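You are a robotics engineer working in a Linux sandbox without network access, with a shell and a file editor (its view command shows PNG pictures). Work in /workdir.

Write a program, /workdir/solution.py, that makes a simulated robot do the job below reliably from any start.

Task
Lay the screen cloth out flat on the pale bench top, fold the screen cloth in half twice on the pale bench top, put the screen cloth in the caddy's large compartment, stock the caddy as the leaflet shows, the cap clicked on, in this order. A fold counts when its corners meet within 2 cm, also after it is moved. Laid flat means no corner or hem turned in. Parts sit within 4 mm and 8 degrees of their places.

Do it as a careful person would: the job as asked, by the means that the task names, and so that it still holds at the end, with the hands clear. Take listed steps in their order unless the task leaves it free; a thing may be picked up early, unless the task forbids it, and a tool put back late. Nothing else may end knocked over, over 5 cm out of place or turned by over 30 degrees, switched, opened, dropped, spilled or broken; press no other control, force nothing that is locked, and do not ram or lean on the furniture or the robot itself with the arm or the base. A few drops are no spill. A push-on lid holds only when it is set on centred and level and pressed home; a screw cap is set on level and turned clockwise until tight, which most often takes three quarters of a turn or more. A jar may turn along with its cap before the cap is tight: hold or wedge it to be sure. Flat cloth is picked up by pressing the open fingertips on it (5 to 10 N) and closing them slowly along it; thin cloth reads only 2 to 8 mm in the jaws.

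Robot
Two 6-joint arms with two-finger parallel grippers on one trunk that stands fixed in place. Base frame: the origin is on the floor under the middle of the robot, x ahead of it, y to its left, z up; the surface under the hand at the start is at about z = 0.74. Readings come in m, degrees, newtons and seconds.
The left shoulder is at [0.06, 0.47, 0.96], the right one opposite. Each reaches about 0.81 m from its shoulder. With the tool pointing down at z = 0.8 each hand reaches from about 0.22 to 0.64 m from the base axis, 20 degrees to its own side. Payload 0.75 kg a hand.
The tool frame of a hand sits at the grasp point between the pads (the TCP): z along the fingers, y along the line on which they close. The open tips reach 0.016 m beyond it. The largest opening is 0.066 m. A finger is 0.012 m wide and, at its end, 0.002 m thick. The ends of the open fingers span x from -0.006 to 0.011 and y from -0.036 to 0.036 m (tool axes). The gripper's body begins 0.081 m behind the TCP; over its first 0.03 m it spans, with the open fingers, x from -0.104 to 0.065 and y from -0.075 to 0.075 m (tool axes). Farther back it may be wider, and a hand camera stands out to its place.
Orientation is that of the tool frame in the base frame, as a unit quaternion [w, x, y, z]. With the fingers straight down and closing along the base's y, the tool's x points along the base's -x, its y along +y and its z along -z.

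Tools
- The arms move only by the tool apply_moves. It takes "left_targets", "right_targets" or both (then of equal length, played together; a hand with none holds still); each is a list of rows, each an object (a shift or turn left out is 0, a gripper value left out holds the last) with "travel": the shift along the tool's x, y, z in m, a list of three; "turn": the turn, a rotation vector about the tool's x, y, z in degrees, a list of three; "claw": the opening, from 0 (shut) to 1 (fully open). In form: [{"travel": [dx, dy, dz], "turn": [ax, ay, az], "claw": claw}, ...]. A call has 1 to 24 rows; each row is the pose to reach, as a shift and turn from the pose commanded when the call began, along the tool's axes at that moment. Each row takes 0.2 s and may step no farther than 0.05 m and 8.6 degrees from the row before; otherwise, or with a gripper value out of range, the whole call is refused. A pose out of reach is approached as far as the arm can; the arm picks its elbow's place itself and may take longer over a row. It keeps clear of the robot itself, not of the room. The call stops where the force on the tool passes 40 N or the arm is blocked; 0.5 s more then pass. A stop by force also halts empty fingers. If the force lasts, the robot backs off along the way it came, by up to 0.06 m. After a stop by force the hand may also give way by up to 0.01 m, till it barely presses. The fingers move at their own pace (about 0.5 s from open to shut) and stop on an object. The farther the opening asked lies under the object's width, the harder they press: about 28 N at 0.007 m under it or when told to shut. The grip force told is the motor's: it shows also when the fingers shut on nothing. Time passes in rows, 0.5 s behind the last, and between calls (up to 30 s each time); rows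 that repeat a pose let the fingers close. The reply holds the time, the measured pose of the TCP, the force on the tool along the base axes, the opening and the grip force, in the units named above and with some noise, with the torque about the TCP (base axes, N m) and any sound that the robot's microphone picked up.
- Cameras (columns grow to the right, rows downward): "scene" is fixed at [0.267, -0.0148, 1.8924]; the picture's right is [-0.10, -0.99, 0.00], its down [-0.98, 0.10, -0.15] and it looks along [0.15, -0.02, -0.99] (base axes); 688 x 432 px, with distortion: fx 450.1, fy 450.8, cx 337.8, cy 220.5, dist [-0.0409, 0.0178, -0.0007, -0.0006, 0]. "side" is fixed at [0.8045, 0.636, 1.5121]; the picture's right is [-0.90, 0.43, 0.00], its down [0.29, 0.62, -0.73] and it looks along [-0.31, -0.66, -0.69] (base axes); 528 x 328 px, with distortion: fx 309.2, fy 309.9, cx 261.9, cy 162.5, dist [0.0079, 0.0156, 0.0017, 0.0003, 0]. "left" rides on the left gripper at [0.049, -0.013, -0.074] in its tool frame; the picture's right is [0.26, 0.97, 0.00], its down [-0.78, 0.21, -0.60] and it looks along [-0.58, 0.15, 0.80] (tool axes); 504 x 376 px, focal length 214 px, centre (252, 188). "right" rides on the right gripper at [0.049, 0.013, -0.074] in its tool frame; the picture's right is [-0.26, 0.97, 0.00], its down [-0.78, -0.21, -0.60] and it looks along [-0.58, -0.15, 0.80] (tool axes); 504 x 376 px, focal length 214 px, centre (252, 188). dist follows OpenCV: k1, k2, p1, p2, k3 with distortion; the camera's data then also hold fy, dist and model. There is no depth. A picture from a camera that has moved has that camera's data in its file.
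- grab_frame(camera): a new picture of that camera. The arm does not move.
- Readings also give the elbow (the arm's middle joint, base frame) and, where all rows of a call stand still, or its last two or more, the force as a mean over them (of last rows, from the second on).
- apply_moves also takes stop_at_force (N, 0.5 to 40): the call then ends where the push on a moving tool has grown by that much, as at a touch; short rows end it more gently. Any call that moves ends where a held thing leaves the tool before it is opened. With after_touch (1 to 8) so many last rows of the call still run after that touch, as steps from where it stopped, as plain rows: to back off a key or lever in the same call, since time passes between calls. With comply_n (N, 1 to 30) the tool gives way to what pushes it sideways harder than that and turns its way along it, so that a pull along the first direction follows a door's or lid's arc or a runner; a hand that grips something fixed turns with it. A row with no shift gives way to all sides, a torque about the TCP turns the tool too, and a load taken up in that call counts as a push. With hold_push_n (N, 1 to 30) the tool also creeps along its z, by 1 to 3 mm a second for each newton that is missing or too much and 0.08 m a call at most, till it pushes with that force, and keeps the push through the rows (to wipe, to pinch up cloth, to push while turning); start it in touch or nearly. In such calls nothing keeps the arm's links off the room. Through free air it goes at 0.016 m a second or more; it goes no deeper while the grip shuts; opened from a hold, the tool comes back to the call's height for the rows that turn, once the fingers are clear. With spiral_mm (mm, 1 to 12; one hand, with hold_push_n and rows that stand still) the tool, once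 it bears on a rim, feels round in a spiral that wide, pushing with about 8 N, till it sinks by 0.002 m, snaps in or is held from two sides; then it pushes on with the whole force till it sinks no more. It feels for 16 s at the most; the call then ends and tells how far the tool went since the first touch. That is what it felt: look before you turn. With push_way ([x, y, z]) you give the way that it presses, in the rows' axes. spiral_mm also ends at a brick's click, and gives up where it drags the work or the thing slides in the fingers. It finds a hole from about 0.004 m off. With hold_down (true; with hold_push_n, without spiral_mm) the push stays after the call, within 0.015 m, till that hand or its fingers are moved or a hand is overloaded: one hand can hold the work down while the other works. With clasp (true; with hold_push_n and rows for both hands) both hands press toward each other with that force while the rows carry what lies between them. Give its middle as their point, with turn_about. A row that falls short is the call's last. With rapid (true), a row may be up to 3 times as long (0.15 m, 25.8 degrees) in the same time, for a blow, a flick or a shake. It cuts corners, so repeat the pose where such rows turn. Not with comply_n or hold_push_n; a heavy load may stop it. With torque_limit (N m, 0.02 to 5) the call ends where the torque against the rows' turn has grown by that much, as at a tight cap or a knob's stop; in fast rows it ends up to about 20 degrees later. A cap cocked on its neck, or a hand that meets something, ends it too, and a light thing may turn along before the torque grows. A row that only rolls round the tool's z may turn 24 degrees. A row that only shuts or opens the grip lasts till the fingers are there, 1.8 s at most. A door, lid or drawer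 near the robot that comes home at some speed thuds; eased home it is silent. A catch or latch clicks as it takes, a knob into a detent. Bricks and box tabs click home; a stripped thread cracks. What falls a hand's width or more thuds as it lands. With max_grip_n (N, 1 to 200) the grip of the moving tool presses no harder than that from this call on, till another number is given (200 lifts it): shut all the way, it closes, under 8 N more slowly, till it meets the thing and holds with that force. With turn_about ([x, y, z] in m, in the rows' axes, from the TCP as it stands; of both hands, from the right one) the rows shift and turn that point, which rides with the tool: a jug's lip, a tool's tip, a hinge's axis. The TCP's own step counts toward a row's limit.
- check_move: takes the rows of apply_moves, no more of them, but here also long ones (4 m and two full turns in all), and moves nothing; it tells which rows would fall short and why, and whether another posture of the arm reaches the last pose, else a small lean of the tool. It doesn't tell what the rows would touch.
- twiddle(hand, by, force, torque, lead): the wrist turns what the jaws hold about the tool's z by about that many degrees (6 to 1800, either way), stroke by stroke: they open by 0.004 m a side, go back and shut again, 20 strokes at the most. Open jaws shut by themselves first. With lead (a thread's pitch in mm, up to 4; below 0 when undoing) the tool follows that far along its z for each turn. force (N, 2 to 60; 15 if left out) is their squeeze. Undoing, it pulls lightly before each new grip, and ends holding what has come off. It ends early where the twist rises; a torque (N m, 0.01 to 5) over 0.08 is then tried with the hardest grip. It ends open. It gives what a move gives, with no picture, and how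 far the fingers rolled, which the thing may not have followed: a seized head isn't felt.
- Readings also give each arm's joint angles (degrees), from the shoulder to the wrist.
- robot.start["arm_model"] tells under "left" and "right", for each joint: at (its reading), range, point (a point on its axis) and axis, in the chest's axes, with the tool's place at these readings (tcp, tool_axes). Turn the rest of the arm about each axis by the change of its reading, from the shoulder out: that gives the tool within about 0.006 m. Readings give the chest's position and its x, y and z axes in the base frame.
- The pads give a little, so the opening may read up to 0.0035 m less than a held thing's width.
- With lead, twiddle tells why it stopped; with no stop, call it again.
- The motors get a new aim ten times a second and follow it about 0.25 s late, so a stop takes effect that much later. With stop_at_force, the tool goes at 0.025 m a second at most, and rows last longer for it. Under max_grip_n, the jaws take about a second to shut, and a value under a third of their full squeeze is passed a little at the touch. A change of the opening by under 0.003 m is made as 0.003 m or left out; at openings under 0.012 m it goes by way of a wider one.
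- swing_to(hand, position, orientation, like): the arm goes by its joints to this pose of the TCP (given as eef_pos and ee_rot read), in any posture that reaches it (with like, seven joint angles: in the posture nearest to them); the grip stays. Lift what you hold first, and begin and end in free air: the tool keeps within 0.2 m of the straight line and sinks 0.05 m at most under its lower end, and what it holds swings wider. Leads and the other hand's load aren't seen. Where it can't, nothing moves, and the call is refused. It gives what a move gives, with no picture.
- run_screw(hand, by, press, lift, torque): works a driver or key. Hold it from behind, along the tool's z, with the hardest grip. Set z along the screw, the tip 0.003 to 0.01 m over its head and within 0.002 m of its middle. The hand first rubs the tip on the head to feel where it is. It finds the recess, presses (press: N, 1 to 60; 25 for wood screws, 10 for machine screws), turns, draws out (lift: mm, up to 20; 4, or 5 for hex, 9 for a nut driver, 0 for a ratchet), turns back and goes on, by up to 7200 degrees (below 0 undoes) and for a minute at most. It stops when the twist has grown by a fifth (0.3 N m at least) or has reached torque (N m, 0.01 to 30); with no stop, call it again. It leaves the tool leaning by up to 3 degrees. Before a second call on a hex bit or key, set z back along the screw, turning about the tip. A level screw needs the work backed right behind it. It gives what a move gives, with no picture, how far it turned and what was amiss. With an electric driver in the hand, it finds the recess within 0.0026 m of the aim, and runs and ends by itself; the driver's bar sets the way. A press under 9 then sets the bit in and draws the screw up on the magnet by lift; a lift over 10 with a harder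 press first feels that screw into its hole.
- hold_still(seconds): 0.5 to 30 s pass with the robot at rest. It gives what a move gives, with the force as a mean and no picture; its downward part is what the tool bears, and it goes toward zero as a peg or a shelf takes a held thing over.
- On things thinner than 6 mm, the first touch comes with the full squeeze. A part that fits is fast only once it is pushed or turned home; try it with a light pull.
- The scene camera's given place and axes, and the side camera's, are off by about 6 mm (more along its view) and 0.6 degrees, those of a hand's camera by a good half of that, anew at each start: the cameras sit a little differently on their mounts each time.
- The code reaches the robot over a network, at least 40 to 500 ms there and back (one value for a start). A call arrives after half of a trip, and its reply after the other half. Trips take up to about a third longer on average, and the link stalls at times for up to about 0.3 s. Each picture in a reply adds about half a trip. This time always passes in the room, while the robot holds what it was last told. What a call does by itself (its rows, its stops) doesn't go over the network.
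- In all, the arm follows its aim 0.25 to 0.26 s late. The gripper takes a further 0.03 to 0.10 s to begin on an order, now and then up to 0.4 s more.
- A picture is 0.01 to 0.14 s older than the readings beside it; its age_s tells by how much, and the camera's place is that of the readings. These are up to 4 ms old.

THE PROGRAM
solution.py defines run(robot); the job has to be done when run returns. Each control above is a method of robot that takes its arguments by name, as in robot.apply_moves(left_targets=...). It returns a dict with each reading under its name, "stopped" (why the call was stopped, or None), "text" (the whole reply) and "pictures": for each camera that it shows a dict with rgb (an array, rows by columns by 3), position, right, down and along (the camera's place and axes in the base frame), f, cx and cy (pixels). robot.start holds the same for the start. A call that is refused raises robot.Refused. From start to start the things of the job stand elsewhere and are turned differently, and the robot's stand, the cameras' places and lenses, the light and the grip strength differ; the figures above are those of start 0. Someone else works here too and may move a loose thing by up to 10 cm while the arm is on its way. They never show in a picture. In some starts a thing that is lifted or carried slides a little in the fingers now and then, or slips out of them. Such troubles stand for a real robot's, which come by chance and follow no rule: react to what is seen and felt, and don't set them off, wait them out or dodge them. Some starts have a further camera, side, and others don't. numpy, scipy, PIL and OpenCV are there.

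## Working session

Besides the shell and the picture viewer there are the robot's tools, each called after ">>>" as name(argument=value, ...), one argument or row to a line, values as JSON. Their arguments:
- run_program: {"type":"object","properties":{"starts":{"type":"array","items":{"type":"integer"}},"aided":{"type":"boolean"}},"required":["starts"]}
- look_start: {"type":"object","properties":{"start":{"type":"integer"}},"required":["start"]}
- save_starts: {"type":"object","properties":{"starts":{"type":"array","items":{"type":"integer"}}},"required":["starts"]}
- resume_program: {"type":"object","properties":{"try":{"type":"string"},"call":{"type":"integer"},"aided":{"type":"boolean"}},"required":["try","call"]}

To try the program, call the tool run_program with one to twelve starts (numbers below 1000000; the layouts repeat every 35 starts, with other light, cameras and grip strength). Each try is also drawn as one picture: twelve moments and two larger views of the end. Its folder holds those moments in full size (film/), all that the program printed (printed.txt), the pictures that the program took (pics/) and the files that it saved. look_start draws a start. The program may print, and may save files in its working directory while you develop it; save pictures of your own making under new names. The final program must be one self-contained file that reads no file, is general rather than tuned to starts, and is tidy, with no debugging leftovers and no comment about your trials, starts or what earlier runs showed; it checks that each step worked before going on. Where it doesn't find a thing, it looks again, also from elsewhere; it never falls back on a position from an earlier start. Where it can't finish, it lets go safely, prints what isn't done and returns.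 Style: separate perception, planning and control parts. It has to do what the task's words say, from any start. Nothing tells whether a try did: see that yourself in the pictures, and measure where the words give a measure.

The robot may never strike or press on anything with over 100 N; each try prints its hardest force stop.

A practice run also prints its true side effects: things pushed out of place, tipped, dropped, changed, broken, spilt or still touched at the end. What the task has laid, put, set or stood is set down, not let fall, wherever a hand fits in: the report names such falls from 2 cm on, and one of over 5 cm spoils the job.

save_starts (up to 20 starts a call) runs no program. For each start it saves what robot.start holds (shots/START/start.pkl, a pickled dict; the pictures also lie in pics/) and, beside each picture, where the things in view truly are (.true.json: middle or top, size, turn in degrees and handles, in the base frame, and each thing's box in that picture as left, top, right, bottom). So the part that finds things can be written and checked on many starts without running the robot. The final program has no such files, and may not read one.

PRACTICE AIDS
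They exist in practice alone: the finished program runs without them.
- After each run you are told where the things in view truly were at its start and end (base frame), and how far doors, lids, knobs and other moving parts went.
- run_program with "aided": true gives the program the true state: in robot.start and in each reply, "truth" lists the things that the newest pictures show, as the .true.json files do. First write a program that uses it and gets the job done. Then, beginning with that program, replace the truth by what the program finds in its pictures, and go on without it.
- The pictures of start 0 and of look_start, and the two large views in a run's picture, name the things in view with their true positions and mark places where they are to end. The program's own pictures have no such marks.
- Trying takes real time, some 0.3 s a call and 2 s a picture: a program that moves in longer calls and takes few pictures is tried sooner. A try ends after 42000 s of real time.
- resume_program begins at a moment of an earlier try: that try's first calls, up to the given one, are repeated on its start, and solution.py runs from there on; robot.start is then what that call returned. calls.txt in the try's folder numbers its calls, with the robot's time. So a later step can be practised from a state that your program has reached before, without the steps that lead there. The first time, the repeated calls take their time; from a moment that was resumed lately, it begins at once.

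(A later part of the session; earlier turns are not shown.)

```bash
cd /workdir; cat src/33_plan_cloth.py src/22_cloth_view.py
```

```text
# ======================================================================================
# Planning: spreading the cloth
# ======================================================================================

DEEP_INSET, DEEP_OPENING = 0.052, 0.045       # of pinches that leave the hem beyond them flat
HEM_GAP = CLOTH_SIDE - 0.024      # between two pinches at the ends of a hem
TOWARDS = {180 + turn: (turn / 25) ** 2 for turn in range(-40, 41, 10)}
AWAY = {turn: (turn / 25) ** 2 for turn in range(-40, 41, 10)}


def tip_spot(cloth, tip, ridge, slack, inset=0.027):
    return Spot(cloth.points[tip] - inset * cloth.outward(tip), ridge, slack)


def hem_spots(cloth, tips, deeper):
    """Spots by two tips. At a square corner the pinch lies close to the side, clear of the hem between them."""
    ends = cloth.points[list(tips)]
    full = np.array([cloth.full_corner(tip) for tip in tips])
    ends = np.where(length(full - ends)[:, None] < 0.009, (full + ends) / 2, ends)
    along = unit(ends[1] - ends[0])
    inward = np.array([-along[1], along[0]]) * np.sign(np.cross(np.r_[along, 0], np.r_[cloth.middle - ends[0], 0])[2])
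    spots = []
    for tip, end, way in zip(tips, ends, (along, -along)):
        spot, square = tip_spot(cloth, tip, heading(along), 75), end + (0.013 + deeper / 3) * way + (0.023 + deeper) * inward
        spots.append(replace(spot, place=square) if cloth.depth(square)[0] > 0.009 else spot)
    return spots


def tip_doubt(cloth, tip):
    """What speaks against a tip of the outline being one of the cloth's corners."""
    near, far = cloth.angles(0.018)[tip], cloth.angles(0.045)[tip]
    return (max(near - 105, 0) / 18) ** 2 + (max(far - 100, 0) / 22) ** 2


def tip_pairs(cloth, last_held):
    """Pairs of tips with what speaks against them: the ends of a hem are best, opposite corners next."""
    pairs = []
    for tips in itertools.combinations(cloth.tips()[:8], 2):
        ends = cloth.points[list(tips)]
        span = length(ends[1] - ends[0])
        hem = ((span - 0.287) / (0.022 if span > 0.287 else 0.04)) ** 2 + min((cloth.bulge(*tips) / 0.025) ** 2, 2.5)
        diagonal = 3.5 + ((span - 0.4) / 0.07) ** 2 + 10 * (cloth.share > 0.62)
        held = (cdist(ends, last_held) < 0.06).any(1).sum()
        pairs.append((min(hem, diagonal) + sum(tip_doubt(cloth, tip) for tip in tips) + (0, 0.5, 8)[held], tips))
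    return sorted(pairs, key=lambda pair: pair[0])


def plan_two_hands(errors, bench, last_held, deeper):
    """The best two pinches for stretching the cloth; or None. Deeper inside a corner they take its upper layer only."""
    cloth, solids = bench.cloth, bench.solids()
    best = (7.0 if cloth.share < 0.35 else 10.0 if cloth.share < 0.62 else 14.0, None)
    for cost, tips in tip_pairs(cloth, last_held):
        for order in (tips, tips[::-1]) if cost < best[0] else ():
            for grips in itertools.islice(pinch_pairs(errors, hem_spots(cloth, order, deeper), solids), 6):
                total = cost + 0.3 * sum(grip.cost for grip in grips.values())
                if total < best[0] and paths_clear(raising_bar(errors, bench, grips)[0], solids):
                    best = total, grips
    log('pairs', [(round(float(c), 1), mm(cloth.points[t[0]]), mm(cloth.points[t[1]])) for c, t in tip_pairs(cloth, last_held)[:3]], 'best %.1f' % best[0])  #D
    return best[1]


def raising_bar(errors, bench, grips):
    """Paths that lift the cloth by two pinches and bring it before the robot, and the bar's key there."""
    key, twists = bar_between(grips, 0.035)
    top = np.array([bench.corner[0] / 2 + 0.31, bench.work_area().middle[1] / 2 + 0.05, BENCH_Z + 0.34, -90, key[4]])
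    halfway = np.r_[0.6 * key[:2] + 0.2 * (bench.cloth.middle + top[:2]), BENCH_Z + 0.2, key[3:]]
    return bar_paths(errors, [key, halfway, top], twists), top


def plan_bar_lay(errors, bench, key, twists, trail, tilts=(0, 0)):
    """Paths that take a cloth that hangs from two hands down to the bench, and their heading; None if there are none."""
    best = np.inf, None
    for cost, end, way in trail.sites(bench, SIDES, key[4])[:30]:
        keys = trail.keys(end, way, wrap(way, 180) - 90, key[4])
        over = np.r_[keys[0, :2], max(keys[0, 2], min(key[2], keys[0, 2] + 0.03)), keys[0, 3:]]
        last = bar_paths(errors, keys[[-1, -1]], twists, tilts) if cost < best[0] else None
        cost += sum((path[-1].axes[2, 1] / 0.08) ** 2 for path in last.values()) if last else np.inf
        if cost < best[0] and paths_clear(paths := bar_paths(errors, [key, over, *keys], twists, tilts), bench.solids()):
            best = cost, (paths, way)
            log('site', mm(end), way, 'cost %.1f' % cost)  #D
    return best[1]


def whole_hems(cloth, last_held):
    """The ends of the stretches of outline that look like whole hems, with what speaks against each; best first."""
    if cloth.share > 0.7:
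        frame = cloth.frame()
        hems = [(frame[[k - 1, k]], 0.0) for k in range(4)]
    else:
        hems = [(cloth.points[list(tips)], 1 + sum(tip_doubt(cloth, tip) for tip in tips))
                for tips in itertools.combinations(cloth.tips()[:8], 2)]
    rated = []
    for ends, doubt in hems:
        doubt += ((length(ends[1] - ends[0]) - 0.29) / 0.015) ** 2 + ((np.minimum(cloth.depth(ends), 0) / 0.02) ** 2).sum()
        doubt += (abs(cloth.depth(np.linspace(*ends, 9)[2:-2])).max() / 0.012) ** 2
        rated.append((doubt + 3.0 * (cdist(ends, last_held) < 0.09).any(1).all(), ends))
    return sorted(rated, key=lambda hem: hem[0])


def deep_spots(cloth, ends, tries):
    """Spots by the two sides, so far inside a hem that a flap of cloth is left beyond the fingers."""
    along = unit(ends[1] - ends[0])
    inward = unit(cloth.middle - ends[0] - along * (along @ (cloth.middle - ends[0])))
    spots = []
    for end, way in zip(ends, (along, -along)):
        places = end + (DEEP_INSET + 0.003 * tries) * inward + np.arange(-0.02, 0.06, 0.002)[:, None] * way
        inside = np.min([cloth.depth(places + off * inward) for off in (-0.02, 0, 0.02)], axis=0) > 0.015 + 0.004 * tries
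        spots += [Spot(place, heading(along), 15, DEEP_OPENING) for place in places[inside][:1]]
    return spots


def plan_deep_hold(errors, bench, last_held, tries):
    """Pinches well inside a hem that lies out whole; or None."""
    best, solids = (5.0, None), bench.solids()
    for doubt, ends in whole_hems(bench.cloth, last_held):
        spots = deep_spots(bench.cloth, ends, tries) if doubt < best[0] else []
        for order in (spots, spots[::-1]) if len(spots) == 2 else ():
            for grips in itertools.islice(pinch_pairs(errors, order, solids), 6):
                cost = doubt + 0.5 * sum(grip.cost for grip in grips.values())
                if cost < best[0] and paths_clear(raising_bar(errors, bench, grips)[0], solids):
                    best = cost, grips
    log('hems', [(round(float(c), 1), mm(e.mean(0))) for c, e in whole_hems(bench.cloth, last_held)[:4]], 'best %.1f' % best[0])  #D
    return best[1]


def presses_at(errors, bench, rim, inward, shift):
    """The ways for shut fingers to press on the cloth just inside a point of its rim and shift it, best first."""
    places = rim + np.arange(0.02, 0.1, 0.004)[:, None] * inward
    found, solids = [], bench.solids()
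    for place in places[bench.cloth.depth(places) > 0.017][:7:3]:
        for turn in (0, -40, 40, -80, 80) if len(found) < 3 else ():
            yaw = heading(place - SHOULDER[errors.side][:2]) + turn
            tilt = max(level_tilt(errors.side, at_height(at, BENCH_Z - 0.005), yaw) for at in (place, place + shift))
            options = (Pinch(place, yaw, tilt + more, 0.0, ((tilt + more) / 30) ** 2 + (length(place - rim) / 0.04) ** 2 + (turn / 200) ** 2)
                       for more in (0, 15, -15))
            found += itertools.islice((press for press in options if press.possible(errors, solids)
                                       and replace(press, place=place + shift).possible(errors, solids)), 1)
    return sorted(found, key=lambda press: press.cost)


def plan_draw(errors, bench, options):
    """The best of some options (cost, two points of the rim, the ways in from them, their shifts): its points,
    and the hands' presses and shifts; or None."""
    best = np.inf, None
    for (cost, *ends), order in itertools.product(sorted(options, key=lambda option: option[0]), (1, -1)):
        ways = [presses_at(errors[side], bench, *end) if cost < best[0] else [] for side, *end in zip(SIDES[::order], *ends)]
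        for pair in itertools.product(*ways):
            total, presses = cost + pair[0].cost + pair[1].cost, dict(zip(SIDES[::order], pair))
            if total < best[0] and both_fit(errors, presses):
                best = total, (ends[0], presses, dict(zip(SIDES[::order], ends[2])))
    return best[1]


def slack_lines(cloth):
    """Lines across the cloth that are too short, each with its lack. A pull along the weave cannot do harm,
    but a diagonal must not be drawn longer than the weave allows, or it rises in a ridge."""
    frame, weave = cloth.frame(), cloth.weave()
    spans = length(weave[:, :, 1] - weave[:, :, 0])
    diagonal = length(np.minimum(spans.max(1), CLOTH_SIDE - 0.002))
    lines = [(ends, CLOTH_SIDE - span) for ends, span in zip(weave.reshape(-1, 2, 2), spans.flat) if span < CLOTH_SIDE - 0.009]
    return lines + [(ends, min(lack, 0.06)) for ends in (frame[::2], frame[1::2]) if (lack := diagonal - length(ends[1] - ends[0])) > 0.006]


def plan_pull(errors, bench, in_vain):
    """How to pull the cloth taut along a slack line, unless such a line has been pulled in vain; or None."""
    options = []
    for (ends, lack), share in itertools.product(slack_lines(bench.cloth), (0.5, 0.3, 0.7, 0.1, 0.9)):
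        inward = unit(ends[::-1] - ends)
        shifts = -inward * (lack * np.array([[share], [1 - share]]) + 0.01)
        cramped = ((np.maximum(0.02 - room_at(bench, ends + shifts), 0) / 0.015) ** 2).sum()
        if all(abs(inward[0] @ unit(other[1] - other[0])) < 0.9 for other in in_vain):
            options.append((cramped + abs(share - 0.5) - lack / 0.008, ends, inward, shifts))
    log('slack', [(mm(e.mean(0)), round(float(heading(e[1] - e[0]))), round(1000 * l)) for e, l in slack_lines(bench.cloth)])  #D
    return plan_draw(errors, bench, options)


def pinning(grip, pin, outward, opening, lift):
    """The pose in which one fingertip is on the cloth at pin, and the other so far outwards and so high above it."""
    dip = np.degrees(np.arcsin(lift / opening))
    return replace(grip, place=pin + opening / 2 * outward).dipping(heading(-outward), dip).above(lift / 2)


def plan_stroke(errors, bench, corner):
    """How to take the curl out of a corner. One finger pins the cloth; the other sweeps out over the corner, comes down
    on its tip, and arches it the other way and back. Give the hand, its first grip, and its poses and openings; or None."""
    outward, solids = unit(corner - bench.cloth.middle), bench.solids()
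    width = np.clip(0.004 - 2 * bench.cloth.depth(corner)[0], 0.034, 0.058)
    pin, options = corner - (width + 0.006) * outward, []
    openings = np.r_[0.006 + (width - 0.006) * eased(9), [width] * 4, np.interp(range(1, 12), (0, 5, 6, 11), (width, 0.012, 0.012, width))]
    lifts = np.r_[np.minimum(0.2 * openings[:9], 0.0065), np.linspace(0.005, 0, 3), [0] * 12]
    for side in SIDES:
        for grip in pinches(errors[side], Spot(pin + width / 2 * outward, heading(outward) + 90, 15, width), solids):
            start = replace(grip, place=pin + 0.003 * outward, opening=0.006).dipping(heading(-outward), 11.5)
            if start.possible(errors[side], solids):
                options.append((side, start, [pinning(grip, pin, outward, *row) for row in zip(openings, lifts)], openings))
    return min(options, key=lambda option: option[1].cost, default=None)


def plan_peek(errors, bench, corner):
    """How to bring a hand's camera low over the cloth, looking out across a corner: the hand, its heading,
    and its poses above and below; or None."""
    options = []
    for turn, side, height in itertools.product((0, -15, 15), SIDES, (0.065, 0.095)):
        yaw = heading(corner - bench.cloth.middle) + turn
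        poses = hand_path(errors[side], [[*(corner - 0.085 * direction(yaw)), z, yaw, 32] for z in (SAFE_Z, BENCH_Z + height)])
        if poses and clearance(hand_balls(poses[1], FULL_OPENING), bench.solids()) > 0.005:
            twist = wrap(yaw - heading(corner - SHOULDER[side][:2]))
            cost = abs(slant(poses[1].point(CAMERA_PLACE[side]), corner, yaw) - 1.5) + abs(poses[1].axes[2, 1]) + abs(turn) / 50 + abs(twist) / 400
            options += [(cost, (side, yaw, *poses))] if cost < 1.2 else []
    return min(options, key=lambda option: option[0], default=(0, None))[1]


def plan_slide(errors, bench):
    """How to draw a flat cloth by its leading hem to where it has more room; or None."""
    frame, options = bench.cloth.frame(), []
    room = lambda shift: min(room_at(bench, bench.cloth.points + shift).min(), 0.015)
    for k, turn, way in itertools.product(range(4), (-45, 0, 45), (0.015, 0.03, 0.045)):
        corners = frame[[k - 1, k]]
        ahead = direction(heading(corners.mean(0) - bench.cloth.middle) + turn)
        if room(way * ahead) > room(0) + 0.005:
            options.append(((0.015 - room(way * ahead)) / 0.002 + abs(turn) / 45 + way / 0.03,
                            corners, unit(bench.cloth.middle - corners), np.array([(way + 0.008) * ahead] * 2)))
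    return plan_draw(errors, bench, options)


def sheet_shape(gap, hang, ahead=0.035):
    """The outline of a cloth that trails behind a bar: a triangle behind a long bar, else a rectangle."""
    half = gap / 2 + 0.012
    back = 0.03 if gap > 0.33 else half
    return [(ahead, half), (-hang, back), (-hang, -back), (ahead, -half)]


def on_floor(bench, spot):
    """The spot, raised if it lies in the caddy or on the tray."""
    return replace(spot, floor=BENCH_Z + 2 * LINING * (bench.floor_at(spot.place) > BENCH_Z))


def inner_spots(bench):
    """Spots well inside a cloth whose tips no hand can get at."""
    cloth = bench.cloth
    places = np.vstack([cloth.middle, (cloth.middle + cloth.points[::len(cloth.points) // 6]) / 2])
    return [on_floor(bench, Spot(place, 0, 90, 0.045)) for place in places[(cloth.depth(places) > 0.015) & (bench.floor_at(places) > 0)]]


def plan_one_hand(errors, bench, last_held, tries):
    """A pinch at a tip, and a path that lets the cloth hang from it and lays it out as a strip; or None."""
    cloth, solids, options = bench.cloth, bench.solids(), []
    tips = cloth.tips(widest=170)
    for tip, side in itertools.product(tips[:8], SIDES):
        spot = on_floor(bench, tip_spot(cloth, tip, heading(cloth.outward(tip)), 60, 0.025 + 0.006 * min(tries, 3)))
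        held_before = len(last_held) and length(last_held - spot.place).min() < 0.04
        merit = length(cloth.points[tip] - cloth.middle) / 0.05 - tip_doubt(cloth, tip) - 3 * held_before
        options += [(0.3 * grip.cost - merit, side, grip) for grip in pinches(errors[side], spot, solids)[:3]]
    for spot, side in itertools.product(inner_spots(bench) if not options else (), SIDES):
        options += [(grip.cost, side, grip) for grip in pinches(errors[side], spot, solids)[:1]]
    hang = 0.385
    for _, side, grip in sorted(options, key=lambda option: option[0]):
        trail = Trail(paying_out(hang, 0.012), [(0.02, 0), (-0.25, 0.07), (-hang, 0), (-0.25, -0.07)],
                      {-MIRROR[side] * way: ((way - 70) / 25) ** 2 for way in range(30, 101, 10)})
        for _, end, way in trail.sites(bench, [side])[:12]:
            top = at_height(cloth.middle, BENCH_Z + hang + 0.13)
            yaw = heading(end - SHOULDER[side][:2]) if abs(wrap(grip.yaw - heading(top - SHOULDER[side]))) < 100 else grip.yaw
            keys = trail.keys(end, way, yaw, 0)
            rising = [grip.key(0.035), grip.key(0.09), [*(grip.place + top[:2]) / 2, BENCH_Z + 0.2, grip.yaw, 0], [*top, yaw, 0],
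                      [*(keys[0, :2] + top[:2]) / 2, top[2] - 0.02, yaw, 0]]
            paths = {side: hand_path(errors[side], filled_in([*rising, *keys]))}
            if paths_clear(paths, solids):
                log('strip', side, mm(grip.place), round(grip.yaw), grip.tilt, mm(end), way)  #D
                return {side: grip}, paths
    return None


# ======================================================================================
# Perception: the cloth's outline
# ======================================================================================

CLOTH_SIDE = 0.294
CLOTH_Z = BENCH_Z + 0.002
CURL, TUCK = 0.004, 0.02          # the leeway for a corner that curls, and for one that is turned in


def yellowness(view):
    """How much less blue than the bench top each warm pixel is: 0 on the wood, up to 0.6 on the cloth."""
    if "yellow" not in view.cache:
        tint = tints(view)
        warm = (tint[..., 0] > -0.16) & (tint[..., 0] < 0.24) & (tint[..., 2] > -1.3)
        view.cache["yellow"] = (1 - np.exp(-tint[..., 1])) * warm
    return view.cache["yellow"]


def cloth_mask(view, grid, z=CLOTH_Z):
    """The cloth on a map. Its sheen makes some folds pale, so the border is set by the yellow next to it."""
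    yellow = remap(yellowness(view), grid.pixels(view, z))
    pixel = (view.pose.place[2] - z) / view.focal[0] / grid.cell
    rough = yellow > 0.13
    mask = shrink(rough, 2.2 * pixel) | (rough & (yellow > 0.5 * cv2.dilate(yellow, disc(2.5 * pixel))))
    return grow(shrink(mask, 0.002 / grid.cell), 0.002 / grid.cell), yellow


def polygon_area(points):
    x, y = points.T
    return 0.5 * float(x @ np.roll(y, -1) - y @ np.roll(x, -1))


def resampled(ring, step):
    """Evenly spaced points along a closed line."""
    ring = np.vstack([ring, ring[:1]])
    way = np.r_[0, np.cumsum(length(np.diff(ring, axis=0)))]
    marks = np.linspace(0, way[-1], max(int(way[-1] / step), 8), endpoint=False)
    return np.stack([np.interp(marks, way, ring[:, k]) for k in range(2)], -1)


def crossing(*lines):
    """Where the straight lines through two sets of points meet."""
    normals = np.array([np.linalg.svd(points - points.mean(0))[2][1] for points in lines])
    return np.linalg.lstsq(normals, [normal @ points.mean(0) for normal, points in zip(normals, lines)], rcond=None)[0]


class Outline:
    """The cloth's outline on the bench, anticlockwise."""
    STEP = 0.002

    def __init__(self, points):
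        self.points = resampled(points if polygon_area(points) > 0 else points[::-1], self.STEP)
        self.area = polygon_area(self.points)
        self.share = self.area / CLOTH_SIDE ** 2
        moments = cv2.moments(self.points.astype(np.float32) * 1000)
        self.middle = np.array([moments["m10"], moments["m01"]]) / moments["m00"] / 1000

    def along(self, index, way):
        """The point so far along the outline from the point with that index."""
        return self.points[(index + int(round(way / self.STEP))) % len(self.points)]

    def nearest(self, point):
        return int(length(self.points - point[:2]).argmin())

    def depth(self, points):
        """How far inside the outline each point lies; negative outside."""
        ring = (self.points * 1000).astype(np.float32)
        return np.array([cv2.pointPolygonTest(ring, (float(x), float(y)), True)
                         for x, y in np.atleast_2d(points)[:, :2] * 1000]) / 1000

    def angles(self, span):
        """The inner angle at each point, between the points span before and behind it."""
        index = np.arange(len(self.points))
        back, ahead = self.along(index, -span) - self.points, self.along(index, span) - self.points
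        return np.degrees(np.arctan2(ahead[:, 0] * back[:, 1] - ahead[:, 1] * back[:, 0], (back * ahead).sum(1))) % 360

    def tips(self, span=0.03, widest=135):
        """The indices of the outline's sharp points, sharpest first."""
        angles, reach = self.angles(span), int(span / self.STEP)
        around_each = np.min([np.roll(angles, shift) for shift in range(-reach, reach + 1)], axis=0)
        return sorted(np.flatnonzero((angles <= around_each) & (angles < widest)), key=lambda i: angles[i])

    def outward(self, index, span=0.03):
        """The direction in which the outline points at a tip, or faces on an edge."""
        chord = unit(self.points[index] - self.along(index, -span)) + unit(self.along(index, span) - self.points[index])
        return unit([chord[1], -chord[0]])

    def bulge(self, first, second):
        """How far the outline strays from the straight line between two of its points, on the straighter side."""
        low, high = sorted((first, second))
        along = unit(self.points[high] - self.points[low])
        off = abs((self.points - self.points[low]) @ [-along[1], along[0]])
        return float(min(off[low:high + 1].max(), np.r_[off[high:], off[:low + 1]].max()))

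    def corners(self):
        """The indices of the four points that lie farthest into the corners of the smallest box round the outline."""
        angle = cv2.minAreaRect(self.points.astype(np.float32) * 1000)[2]
        return [int((self.points @ direction(angle + 45 + 90 * k)).argmax()) for k in range(4)]

    def box(self):
        """The width and the length of the smallest box round the outline."""
        return np.sort(cv2.minAreaRect(self.points.astype(np.float32) * 1000)[1]) / 1000

    def spread(self, way):
        """How widely the outline is spread in a direction."""
        return float(np.std(self.points @ way))

    def stretch(self, index, first, last):
        """The points from so far to so far along the outline from the point with that index."""
        return self.points[(index + np.arange(int(first / self.STEP), int(last / self.STEP) + 1)) % len(self.points)]

    def full_corner(self, index, near=0.035, far=0.09):
        """Where the straight stretches of outline before and behind a corner would meet."""
        return crossing(self.stretch(index, -far, -near), self.stretch(index, near, far))

    def frame(self):
        """The corners of the four straight lines through the middles of the sides."""
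        corners, count = self.corners(), len(self.points)
        spans = [(after - index) % count * self.STEP for index, after in zip(corners, np.roll(corners, -1))]
        sides = [self.stretch(index, 0.17 * span, 0.83 * span) for index, span in zip(corners, spans)]
        return np.array([crossing(sides[k - 1], sides[k]) for k in range(4)])

    def weave(self):
        """The ends of five lines from side to side, in each of the two directions of the weave."""
        frame, lines = self.frame(), []
        for a, b, c, d in (frame, np.roll(frame, 1, 0)):
            for ends in np.linspace([a, d], [b, c], 11)[1::2]:
                lines.append(ends + self.depth(ends)[:, None] * unit(ends - ends[::-1]))
        return np.reshape(lines, (2, 5, 2, 2))

    def side_facing(self, way):
        """The middle of the side that faces a direction, and the way in from there."""
        frame = self.frame()
        sides = [((frame[k] + frame[k - 1]) / 2, direction(heading(frame[k] - frame[k - 1]) + 90)) for k in range(4)]
        return min(sides, key=lambda side: side[1] @ way)

    def full_corners(self):
        return np.array([self.full_corner(index) for index in self.corners()])

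    def corner_towards(self, way):
        """The corner that lies farthest in a direction, and by how much the cloth falls short of it."""
        corner = max(self.full_corners(), key=lambda corner: corner @ way)
        return corner, -self.depth(corner)[0]

    def sides(self):
        """The lengths of the sides between those corners, and how far the outline strays from each."""
        corners = self.corners()
        pairs = list(zip(corners, corners[1:] + corners[:1]))
        return np.array([(length(self.points[a] - self.points[b]), self.bulge(a, b)) for a, b in pairs]).T


def lies_flat(cloth, leeway=0.0):
    """Whether the outline is that of the whole square, with all its hems out and its corners short by the leeway at most."""
    corners = cloth.full_corners()
    return (cloth.share > 0.93 and length(corners - np.roll(corners, 1, 0)).min() > CLOTH_SIDE - 0.017
            and cloth.depth(corners).min() > -0.0085 - leeway and cloth.sides()[1].max() < 0.012 + leeway)


def lies_folded(cloth, folds, leeway=0.0):
    """Whether the outline is that of the square folded in half so often; a layer that is out of line widens or skews it."""
    size, corners = np.array([CLOTH_SIDE / 2, CLOTH_SIDE / folds]), cloth.full_corners()
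    sides = np.sort(length(corners - np.roll(corners, 1, 0))) - np.repeat(size, 2)
    diagonal = length(corners[:2] - corners[2:]).max() - length(size)
    most = (0.009, 0.013)[folds - 1] + leeway
    return (-0.014 - leeway < sides.min() and sides.max() < most and -0.004 - leeway < diagonal < most - 0.0005
            and cloth.depth(corners).min() > -most - 0.0025 and abs(cloth.share * 2 ** folds - 1) < 0.075 + 8 * leeway)


def see_cloth(view, floor_at, z=CLOTH_Z):
    """The outline of the largest yellow patch on the bench, or None."""
    grid = Grid(np.array([0.1, -0.75]), np.array([0.9, 0.65]), 0.001)
    mask, yellow = cloth_mask(view, grid, z)
    patches = [patch for patch in blobs(mask, smallest=6000)
               if np.percentile(yellow[patch], 90) > 0.25 and (floor_at(grid.xy[patch]) > 0).mean() > 0.6]
    if not patches:
        return None
    ring = max(cv2.findContours(patches[0].astype(np.uint8), cv2.RETR_EXTERNAL, cv2.CHAIN_APPROX_NONE)[0], key=len)
    return Outline(grid.place(ring[:, 0, ::-1].astype(float)))


def slant(camera, place, way):
    """How far a camera's line of sight to a place on the cloth runs towards a heading for each metre that it falls."""
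    return (place - camera[:2]) @ direction(way) / (camera[2] - CLOTH_Z)


def corner_rise(views, corner, way):
    """How far a corner stands above the bench: the more aslant of two views shows it jutting out farther towards a heading.
    Also whether it stands up with its tip; one that curls under looks blunt."""
    along, across = np.mgrid[-0.04:0.05:0.0005, -0.036:0.036:0.001]
    places = at_height(corner + np.dstack([along, across]) @ rot_z(way)[:2, :2].T, CLOTH_Z)
    edges = np.array([np.where(sample(yellowness(view), view.project(places)) > 0.15, along, along[0]).max(0) for view in views])
    juts = edges.max(1)
    slants = [slant(view.pose.place, corner + jut * direction(way), way) for view, jut in zip(views, juts)]
    beside = edges[1].take(edges[1].argmax() + np.array([-16, 16]), mode="clip")
    log('sharp', mm(juts[1] - beside), mm(juts), np.round(slants, 2))  #D
    return 0.003 + (juts[1] - juts[0]) / (slants[1] - slants[0]), beside.max() < juts[1] - 0.011
```

```bash
cd /workdir/dev; python3 f2.py 104; cat f2.py | head -60; ls ../runs | tail -14; ls ../runs/104_start131 | head -100
```

```text
75 437 [379.8, -5.0] -33 [30, -7] [[338.7, -77.5], [452.3, -95.5]] -99: P22 h22 h22/0 
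108 229 [394.9, -24.2] -26 [30, -7] [[344.7, -77.5], [458.3, -95.5]] -99: P32 h32 h32/104 
      u [138 140 156 144] v [71 70 60 66] z [4 5 1 5] max 22 top 0.759 share 1.05 [154.2, 156.6] OK
109 276 [380.5, -1.5] -33 [30, -7] [[307.2, -92.0], [420.8, -110.0]] -99: P48 h48 h48/42 
      u [135 138 165 147] v [75 72 52 64] z [1 2 1 4] max 38 top 0.758 share 1.06 [153.1, 163.8]
109 597 [378.8, -0.2] -33 [30, -7] [[307.2, -92.0], [420.8, -110.0]] -99: P35 h35 h35/40 
      u [132 137 164 148] v [73 69 50 53] z [6 6 5 11] max 40 top 0.758 share 1.07 [157.6, 163.0]
109 930 [386.7, -8.3] -35 [30, -7] [[307.2, -92.0], [420.8, -110.0]] -99: P68 h22 h22/32 
      u [129 149 149 146] v [45 41 51 63] z [9 7 11 4] max 25 top 0.769 share 1.01 [149.8, 160.9] OK
112 424 [373.8, -3.3] -34 [30, -7] [[315.2, -79.5], [428.8, -97.5]] -99: P31 h31 h31/44 
      u [139 147 150 144] v [63 58 59 62] z [5 3 5 7] max 12 top 0.755 share 1.01 [148.5, 152.7] OK
122 737 [380.1, 0.3] -35 [30, -7] [[344.7, -77.5], [458.3, -95.5]] -99: P46 h46 h46/46 
      u [141 146 147 146] v [72 65 65 63] z [5 7 9 11] max 12 top 0.759 share 1.02 [150.8, 152.4] OK
124 233 [405.9, -49.6] -25 [30, -7] [[377.5, -82.2], [487.5, -115.8]] -107: P42 h42 h42/36 
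      u [142 155 159 140] v [63 51 55 65] z [1 3 5 7] max 21 top 0.768 share 1.07 [152.8, 162.7] OK
124 736 [412.0, -52.1] -25 [30, -7] [[377.5, -82.2], [487.5, -115.8]] -107: P29 h29 h29/43 
      u [131 154 146 139] v [63 52 59 63] z [1 7 13 21] max 26 top 0.767 share 1.04 [155.1, 156.9] OK
125 379 [379.0, -28.7] -34 [30, -7] [[355.2, -92.0], [468.8, -110.0]] -99: P35 h34 h34/43 
      u [143 150 150 147] v [73 64 68 72] z [1 7 9 11] max 13 top 0.755 share 1.01 [148.6, 152.8] OK
125 873 [386.5, -36.0] -34 [30, -7] [[355.2, -92.0], [468.8, -110.0]] -99: P48 h48 h48/39 
      u [122 129 161 165] v [72 68 36 43] z [4 3 3 5] max 53 top 0.769 share 1.02 [160.6, 165.2]
127 281 [382.4, -41.1] -26 [30, -7] [[334.2, -81.5], [447.8, -99.5]] -99: P21 h21 h21/40 
      u [151 157 156 128] v [56 51 68 77] z [1 3 3 1] max 39 top 0.765 share 1.08 [156.4, 167.0]
127 526 [387.3, -43.5] -25 [30, -7] [[334.2, -81.5], [447.8, -99.5]] -99: P43 h42 h42/44 
      u [147 151 150 151] v [65 60 62 61] z [2 2 3 10] max 10 top 0.758 share 1.03 [152.8, 153.0] OK
130 549 [379.9, -3.0] -33 [30, -7] [[336.7, -77.5], [450.3, -95.5]] -99: P32 h32 h32/38 
      u [140 154 156 152] v [80 65 70 75] z [1 1 2 7] max 21 top 0.763 share 1.04 [151.7, 153.1] OK
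131 270 [384.2, 0.6] -32 [30, -7] [[344.7, -61.0], [458.3, -79.0]] -99: P24 h24 h24/0 
131 526 [379.4, 0.2] -36 [30, -7] [[344.7, -61.0], [458.3, -79.0]] -99: P34 h31 h31/116 
      u [123 169 182 149] v [67 -4 -90 64] z [12 1 23 6] max 168 top 0.767 share 1.30 [183.1, 205.2]
131 835 [381.1, 0.4] -35 [30, -7] [[344.7, -61.0], [458.3, -79.0]] -99: P20 h20 h20/0 
131 1080 [381.6, 2.4] -34 [30, -7] [[344.7, -61.0], [458.3, -79.0]] -99: P54 h54 h54/41 
      u [126 165 179 131] v [70 -31 -91 68] z [3 2 10 3] max 170 top 0.78 share 1.18 [180.5, 192.8]
132 531 [396.5, -14.9] -34 [30, -7] [[373.7, -77.5], [487.3, -95.5]] -99: P39 h39 h39/82 
      u [130 182 188 142] v [64 -35 -38 54] z [9 1 1 7] max 118 top 0.772 share 1.18 [183.9, 189.1]
132 996 [396.0, -9.4] -33 [30, -7] [[373.7, -77.5], [487.3, -95.5]] -99: P51 h51 h47/51 
      u [135 141 144 143] v [68 63 67 66] z [1 4 10 15] max 16 top 0.757 share 1.01 [148.7, 153.0] OK
138 337 [389.0, -23.7] -34 [30, -7] [[342.7, -100.5], [456.3, -118.5]] -99: P38 h30 h30/42 
      u [134 150 151 146] v [76 74 71 72] z [6 2 10 17] max 18 top 0.76 share 1.03 [152.0, 153.2] OK
138 1140 [388.8, -23.7] -34 [30, -7] [[342.7, -100.5], [456.3, -118.5]] -99: P57 h57 h57/38 
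      u [139 138 151 139] v [73 70 71 68] z [1 2 15 17] max 18 top 0.757 share 1.01 [148.5, 152.7] OK
import sys,glob,re
for d in sorted(glob.glob('/workdir/runs/%s_start*'%sys.argv[1]),key=lambda s:int(s.split('start')[1])):
    on=False
    for l in open(d+'/log.txt'):
        if 'F2 plan' in l: on=True; print(d.split('start')[1],l.split()[0][1:],l.split('F2 plan')[1].strip(),end=': '); n=0
        elif not on: continue
        elif 'pinched' in l: print('P%.0f'%(1e4*float(re.search(r', (0\.\d+), \[',l)[1])),end=' ')
        elif '] hold' in l and n==0: print('h'+'/'.join('%.0f'%(1e4*float(x)) for x in l.split('[')[-1][:-2].split(',')),end=' ')
        elif 'LAYERS' in l:
            s=re.sub(r'\[ ','[',re.sub(' +',' ',l.split('LAYERS')[1].strip()))
            if n==0 or s!=last: print('\n     ',s,end='')
            n+=1; last=s
        elif 'STEP' in l or 'MISHAP' in l: on=False; print(' OK' if 'True' in l else '')
103_start93
103_start98
104_start108
104_start109
104_start112
104_start122
104_start124
104_start125
104_start127
104_start130
104_start131
104_start132
104_start138
104_start75
c092_f0.pkl
c1005_f55.pkl
c1016_f56.pkl
c1027_f57.pkl
c1047_f58.pkl
c1063_f59.pkl
c106_f1.pkl
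c1079_f60.pkl
c1103_f61.pkl
c1106_f62.pkl
c129_f2.pkl
c149_f3.pkl
c162_f4.pkl
c180_f5.pkl
c191_f6.pkl
c203_f7.pkl
c214_f8.pkl
c246_f9.pkl
c253_f10.pkl
c269_f11.pkl
c292_f12.pkl
c313_f13.pkl
c332_f14.pkl
c352_f15.pkl
c369_f16.pkl
c389_f17.pkl
c403_f18.pkl
c424_f19.pkl
c444_f20.pkl
c455_f21.pkl
c466_f22.pkl
c478_f23.pkl
c489_f24.pkl
c509_f25.pkl
c525_f26.pkl
c549_f27.pkl
c552_f28.pkl
c567_f29.pkl
c589_f30.pkl
c607_f31.pkl
c624_f32.pkl
c636_f33.pkl
c648_f34.pkl
c659_f35.pkl
c670_f36.pkl
c681_f37.pkl
c692_f38.pkl
c711_f39.pkl
c736_f40.pkl
c762_f41.pkl
c773_f42.pkl
c785_f43.pkl
c796_f44.pkl
c818_f45.pkl
c834_f46.pkl
c858_f47.pkl
c881_f48.pkl
c894_f49.pkl
c911_f50.pkl
c937_f51.pkl
c967_f52.pkl
c983_f53.pkl
c994_f54.pkl
calls.txt
film
film.png
k055_held.pkl
k057_held.pkl
k059_held.pkl
k078_held.pkl
k080_held.pkl
k082_held.pkl
log.txt
p1030.pkl
p1035.pkl
p1050.pkl
p1055.pkl
p1059.pkl
p217.pkl
p222.pkl
p229.pkl
p234.pkl
p249.pkl
p492.pkl
p496.pkl
p501.pkl
p505.pkl
p695.pkl
p700.pkl
p714.pkl
p719.pkl
p725.pkl
p740.pkl
p799.pkl
p804.pkl
p808.pkl
p814.pkl
p897.pkl
p914.pkl
p920.pkl
```

```bash
cd /workdir/dev; ls ../runs/104_start131/*ridge* ../runs/104_start131/*both* ../runs/104_start132/*ridge* ../runs/104_start75/*ridge*; cat z.py; cat y.py; cat dbg.py
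```

```text
../runs/104_start131/s1091_ridge_r.jpg
../runs/104_start131/s1092_ridge_s.jpg
../runs/104_start131/s281_ridge_r.jpg
../runs/104_start131/s282_ridge_s.jpg
../runs/104_start131/s537_ridge_r.jpg
../runs/104_start131/s538_ridge_s.jpg
../runs/104_start131/s847_ridge_r.jpg
../runs/104_start131/s848_ridge_s.jpg
../runs/104_start132/s1007_ridge_r.jpg
../runs/104_start132/s1008_ridge_s.jpg
../runs/104_start132/s542_ridge_r.jpg
../runs/104_start132/s543_ridge_s.jpg
../runs/104_start75/s448_ridge_r.jpg
../runs/104_start75/s449_ridge_s.jpg
# z.py cols file... : c*.pkl -> zoomed top view round the cloth with true corners; jpg as is
from a23 import *
from PIL import Image
import os
def zoomed(f,half=float(os.environ.get("H",0.17))):
    cell=half/189
    b,V,d=loadc(f); m=b.cloth.middle; g=Grid(m-half,m+half,cell)
    im=np.clip(cv2.remap(V.rgb.astype(np.float32),g.pixels(V,BENCH_Z+0.005),None,cv2.INTER_CUBIC),0,255).astype(np.uint8)
    for k,c in enumerate(d['truth'].get('screen cloth',{}).get('own_corners',[])):
        p=tuple(int(v) for v in g.index(np.array(c))[::-1]); cv2.circle(im,p,3,(255,0,0),1); cv2.putText(im,str(k),(p[0]+4,p[1]-4+10*(k%2)),0,.4,(255,0,0),1)
    return im
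cols=int(sys.argv[1]); ims=[]
for pat in sys.argv[2:]:
    for f in sorted(glob.glob('/workdir/runs/'+pat)):
        im=zoomed(f) if f.endswith('.pkl') else np.array(Image.open(f).convert('RGB'))
        s=min(376/im.shape[0],504/im.shape[1]); im=cv2.resize(im,None,fx=s,fy=s,interpolation=cv2.INTER_AREA)
        cv2.putText(im,'/'.join(f.split('/')[-2:])[:-4],(3,12),0,.42,(0,0,255),1); ims.append(im)
rows=[]
for i in range(0,len(ims),cols):
    rows.append(np.hstack([np.pad(x,((0,378-x.shape[0]),(0,2),(0,0))) for x in ims[i:i+cols]]))
W=max(r.shape[1] for r in rows); os.makedirs('/workdir/view',exist_ok=True)
Image.fromarray(np.vstack([np.pad(r,((0,0),(0,W-r.shape[1]),(0,0))) for r in rows])).save('/workdir/view/a.png')
# y.py cols scale patterns : jpg sheet
import sys,glob,cv2,numpy as np,re
from PIL import Image
cols=int(sys.argv[1]); s=float(sys.argv[2]); ims=[]
for pat in sys.argv[3:]:
    for f in sorted(glob.glob('/workdir/runs/'+pat),key=lambda f:[int(x) for x in re.findall(r'\d+',f)]):
        im=cv2.resize(np.array(Image.open(f).convert('RGB')),(int(504*s),int(376*s)),interpolation=cv2.INTER_AREA); cv2.putText(im,'/'.join(f.split('/')[-2:])[9:-4],(3,12),0,.45,(0,0,255),1); ims.append(np.pad(im,((0,2),(0,2),(0,0))))
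ims+=[ims[0]*0]*(-len(ims)%cols)
Image.fromarray(np.vstack([np.hstack(ims[i:i+cols]) for i in range(0,len(ims),cols)])).save('/workdir/view/a.png')
import pickle, time, os, traceback
from PIL import Image
np.set_printoptions(precision=4, suppress=True, linewidth=250)
T0=time.time(); NP=[0]; RIG=[None]; TRUTH={}
def mm(a): return np.round(1000*np.asarray(a,float),1).tolist()
def log(*a):
    r=RIG[0]
    with open('log.txt','a') as f: print('[%d t%.0f]'%(r.robot.n,r.reply['t']) if r else '',*a,file=f)
def thing(rig,name): return TRUTH.get(name)
def true_part(rig,part):
    t=TRUTH.get(part.name)
    return 'TRUE(%s foot %.1f tilt %s%s)'%(mm(t['centre'][:2]),1000*t['foot_top_z'][0],t['tilt'],'' if t['n']==rig.robot.n else ' old') if t else 'TRUE?'
def shot(view,tag,pieces=(),k=1):
    im=np.ascontiguousarray(np.clip(view.rgb,0,255).astype(np.uint8))
    for P,c in pieces: cv2.polylines(im,[cv2.convexHull((view.project(P).clip(-2000,2000)*16).astype(np.int32))],True,(255,0,255),1,cv2.LINE_AA,4)
    Image.fromarray(im).save('s%03d_%s.jpg'%(RIG[0].robot.n,tag),quality=92)
def pack(v): return dict(rgb=np.clip(v.rgb+0.5,0,255).astype(np.uint8),place=v.pose.place,axes=v.pose.axes,focal=v.focal,centre=v.centre,dist=v.distortion,hidden=v.hidden)
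def state(rig):
    return dict(scene=(rig.scene_pose.place,rig.scene_pose.axes),arms={s:dict(e=a.errors.values,cmd=(a.command.place,a.command.axes),aim=a.aim,way=a.way,trim=a.trim,opening=a.opening) for s,a in rig.arms.items()})
def load_state(rig,name):
    d=pickle.load(open(name,'rb')); rig.scene_pose=Pose(*d['scene'])
    for s,a in rig.arms.items():
        v=d['arms'][s]; a.errors.values=v['e']; a.command=Pose(*v['cmd']); a.aim=v['aim']; a.way=v['way']; a.trim=v['trim']; a.opening=v['opening']; a.in_step=True
    rig.robot.n=d['n']; return d
class Counted:
    def __init__(s,robot,base=0): s._r=robot; s.n=base; s.start=robot.start; s.Refused=robot.Refused; s.note(robot.start)
    def note(s,r):
        for t in r.get('truth') or []: TRUTH[t['name']]={**t,'n':s.n}
    def __getattr__(s,k):
        f=getattr(s._r,k)
        def g(**kw):
            r=f(**kw); s.n+=1; s.note(r); L=r['text'].split('\n'); i=[j for j,l in enumerate(L) if l.startswith('chest axes')]
            note=[l for l in L[i[0]+1:] if not l.startswith('stops so far')] if i else []
            if note or r.get('stopped'): log('NOTE',k,' | '.join(note)[:400],'STOPPED',r.get('stopped'),{a:b for a,b in r.items() if 'sound' in a or 'hear' in a})
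            return r
        return g
def begin(robot,path=None):
    rig=RIG[0]=Rig(Counted(robot))
    if path: rig.extra=load_state(rig,'/workdir/runs/'+path)
    return rig
def checkpoint(rig,name,**extra):
    rig.take(rig.robot.hold_still(seconds=0.5))
    pickle.dump({**state(rig),'n':rig.robot.n,**extra},open(name+'.pkl','wb')); log('CHECKPOINT',name,'real %.0f'%(time.time()-T0))
def top_view(view,marks=(),lo=(0.2,-0.6),hi=(0.75,0.5),cell=0.0015,outline=None):
    g=Grid(np.array(lo),np.array(hi),cell); im=np.clip(cv2.remap(view.rgb.astype(np.float32),g.pixels(view),None,cv2.INTER_CUBIC),0,255).astype(np.uint8)
    if outline is not None: cv2.polylines(im,[(g.index(outline.points)[:,::-1]*16).astype(np.int32)],True,(0,0,255),1,cv2.LINE_AA,4)
    for k,m in enumerate(marks):
        p=tuple(int(v) for v in g.index(np.array(m))[::-1]); cv2.circle(im,p,3,(255,0,0),1); cv2.putText(im,str(k),(p[0]+4,p[1]-4),0,.4,(255,0,0),1)
    return im
def top(rig,tag,view=None,extra=(),**kw):
    view=view or rig.look('scene'); c=TRUTH.get('screen cloth') or {}
    Image.fromarray(top_view(view,list(c.get('own_corners',[]))+list(extra),**kw)).save('s%03d_%s_top.jpg'%(rig.robot.n,tag),quality=92)
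    return view
def keep(view,tag,h=None):
    rig=RIG[0]; d=dict(view=pack(view),truth={k:v for k,v in TRUTH.items()},n=rig.robot.n)
    if h is not None:
        hand=h.arm.pose; g=h.held.carried(h.grip,hand)
        d.update(part=h.part.name,side=h.side,hand=(hand.place,hand.axes),guess=(g.foot,g.axis),width=h.arm.width,seated=[p.name for p in h.bench.seated],caddy=(h.bench.caddy.middle,h.bench.caddy.yaw))
    pickle.dump(d,open('k%03d_%s.pkl'%(rig.robot.n,tag),'wb'))
def tc():
    t=TRUTH.get('screen cloth'); return np.array(t['own_corners'])
def clog(tag):
    t=TRUTH.get('screen cloth')
    if t: C=tc(); log(tag,'corners',np.round(C*1000).astype(int).tolist(),'gaps',np.round(1000*length(C[:,None]-C[None])[np.triu_indices(4,1)]).astype(int).tolist(),'open',t['lies_open'],'top',t['top_z'],'' if t['n']==RIG[0].robot.n else 'old')
def csnap(scene,bench,tag,extra=()):
    rig=RIG[0]; o=bench.cloth; clog(tag)
    if o is None: return
    l,b=o.sides(); log(tag,'area %.3f'%(o.area/CLOTH_SIDE**2),'sides',mm(l),'bulge',mm(b),'miss',mm(-o.depth(o.full_corners())),'FLAT' if lies_flat(o) else '')
    top(rig,tag,scene,lo=bench.place(-0.02,1.04),hi=bench.place(0.46,0.08),cell=0.0016)
    pickle.dump(dict(view=pack(scene),outline=o.points,truth=dict(TRUTH),held=np.array(extra),corner=bench.corner,tray=(bench.tray.middle,bench.tray.yaw),caddy=(bench.caddy.middle,bench.caddy.yaw)),open('c%03d_%s.pkl'%(rig.robot.n,tag),'wb'))
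FILM=[]
def film(rig,tag,cams):
    if tag in FILM:
        for c in cams:
            try: shot(rig.look(c),tag+'_'+c[0])
            except rig.robot.Refused: pass
        clog(tag)
def rejoin(robot,path,n):
    rig=begin(robot,path); rig.robot.n=n
    for s in SIDES: rig.arms[s].lost_command(); rig.arms[s].opening=rig.arms[s].width; rig.resume(s)
    return rig
SNAPS=itertools.count()
def stage_hook(rig,bench,k): checkpoint(rig,'st%d_%d'%(k,rig.robot.n+1),faces=bench.fold_faces)
def layers(bench,order):
    C=tc()*1000; m,inw=bench.cloth.side_facing(bench.fold_faces); m=m*1000; rt=np.array([inw[1],-inw[0]])
    log('LAYERS u',np.round((C[order,:2]-m)@inw).astype(int),'v',np.round((C[order,:2]-m)@rt).astype(int),'z',np.round(C[order,2]-740).astype(int),'max %.0f'%length(C[:,None]-C[None]).max(),'top',TRUTH['screen cloth']['top_z'],'share %.2f'%(4*bench.cloth.share),mm(bench.cloth.box()))
def layer_order():
    C=tc(); r=np.argsort(C[:,1]); R=sorted(r[:2],key=lambda i:C[i,2]); L=sorted(r[2:],key=lambda i:C[i,2]); return [R[1],R[0],L[0],L[1]]
def mid_hook(bench): pass
USE_TRUTH=[False]
def rise_hook(rig,bench,view,corner,yaw,seen):
    shot(view,'peek'); z=None; i=None
    if 'screen cloth' in TRUTH:
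        C=tc(); m=length(C[:,:2]-corner)<0.06; z=C[m,2]-BENCH_Z; i=(corner-C[m,:2])@direction(yaw)
    log('RISE',mm(seen[0]),'true',None if z is None else mm(z),'pointed',seen[1],'in',None if i is None else mm(i),'lack',mm(-bench.cloth.depth(corner)[0]),'yaw %.0f share %.2f'%(yaw,bench.cloth.share))
    pickle.dump(dict(view=pack(view),truth=dict(TRUTH),outline=bench.cloth.points,corner=corner,out=direction(yaw),scene=rig.scene_pose.place,sview=pack(bench.scene)),open('p%03d.pkl'%rig.robot.n,'wb'))ls: cannot access '../runs/104_start131/*both*': No such file or directory
```

```bash
cd /workdir/dev; rm -f ../view/a.png; python3 y.py 4 0.8 '104_start131/*ridge_r.jpg' '104_start132/*ridge_r.jpg' '104_start75/*ridge_r.jpg' '104_start108/*ridge_r.jpg' '104_start109/*ridge_r.jpg' '104_start112/*ridge_r.jpg' '104_start125/*ridge_r.jpg' '104_start127/*ridge_r.jpg'
```

```text
(no output)
```

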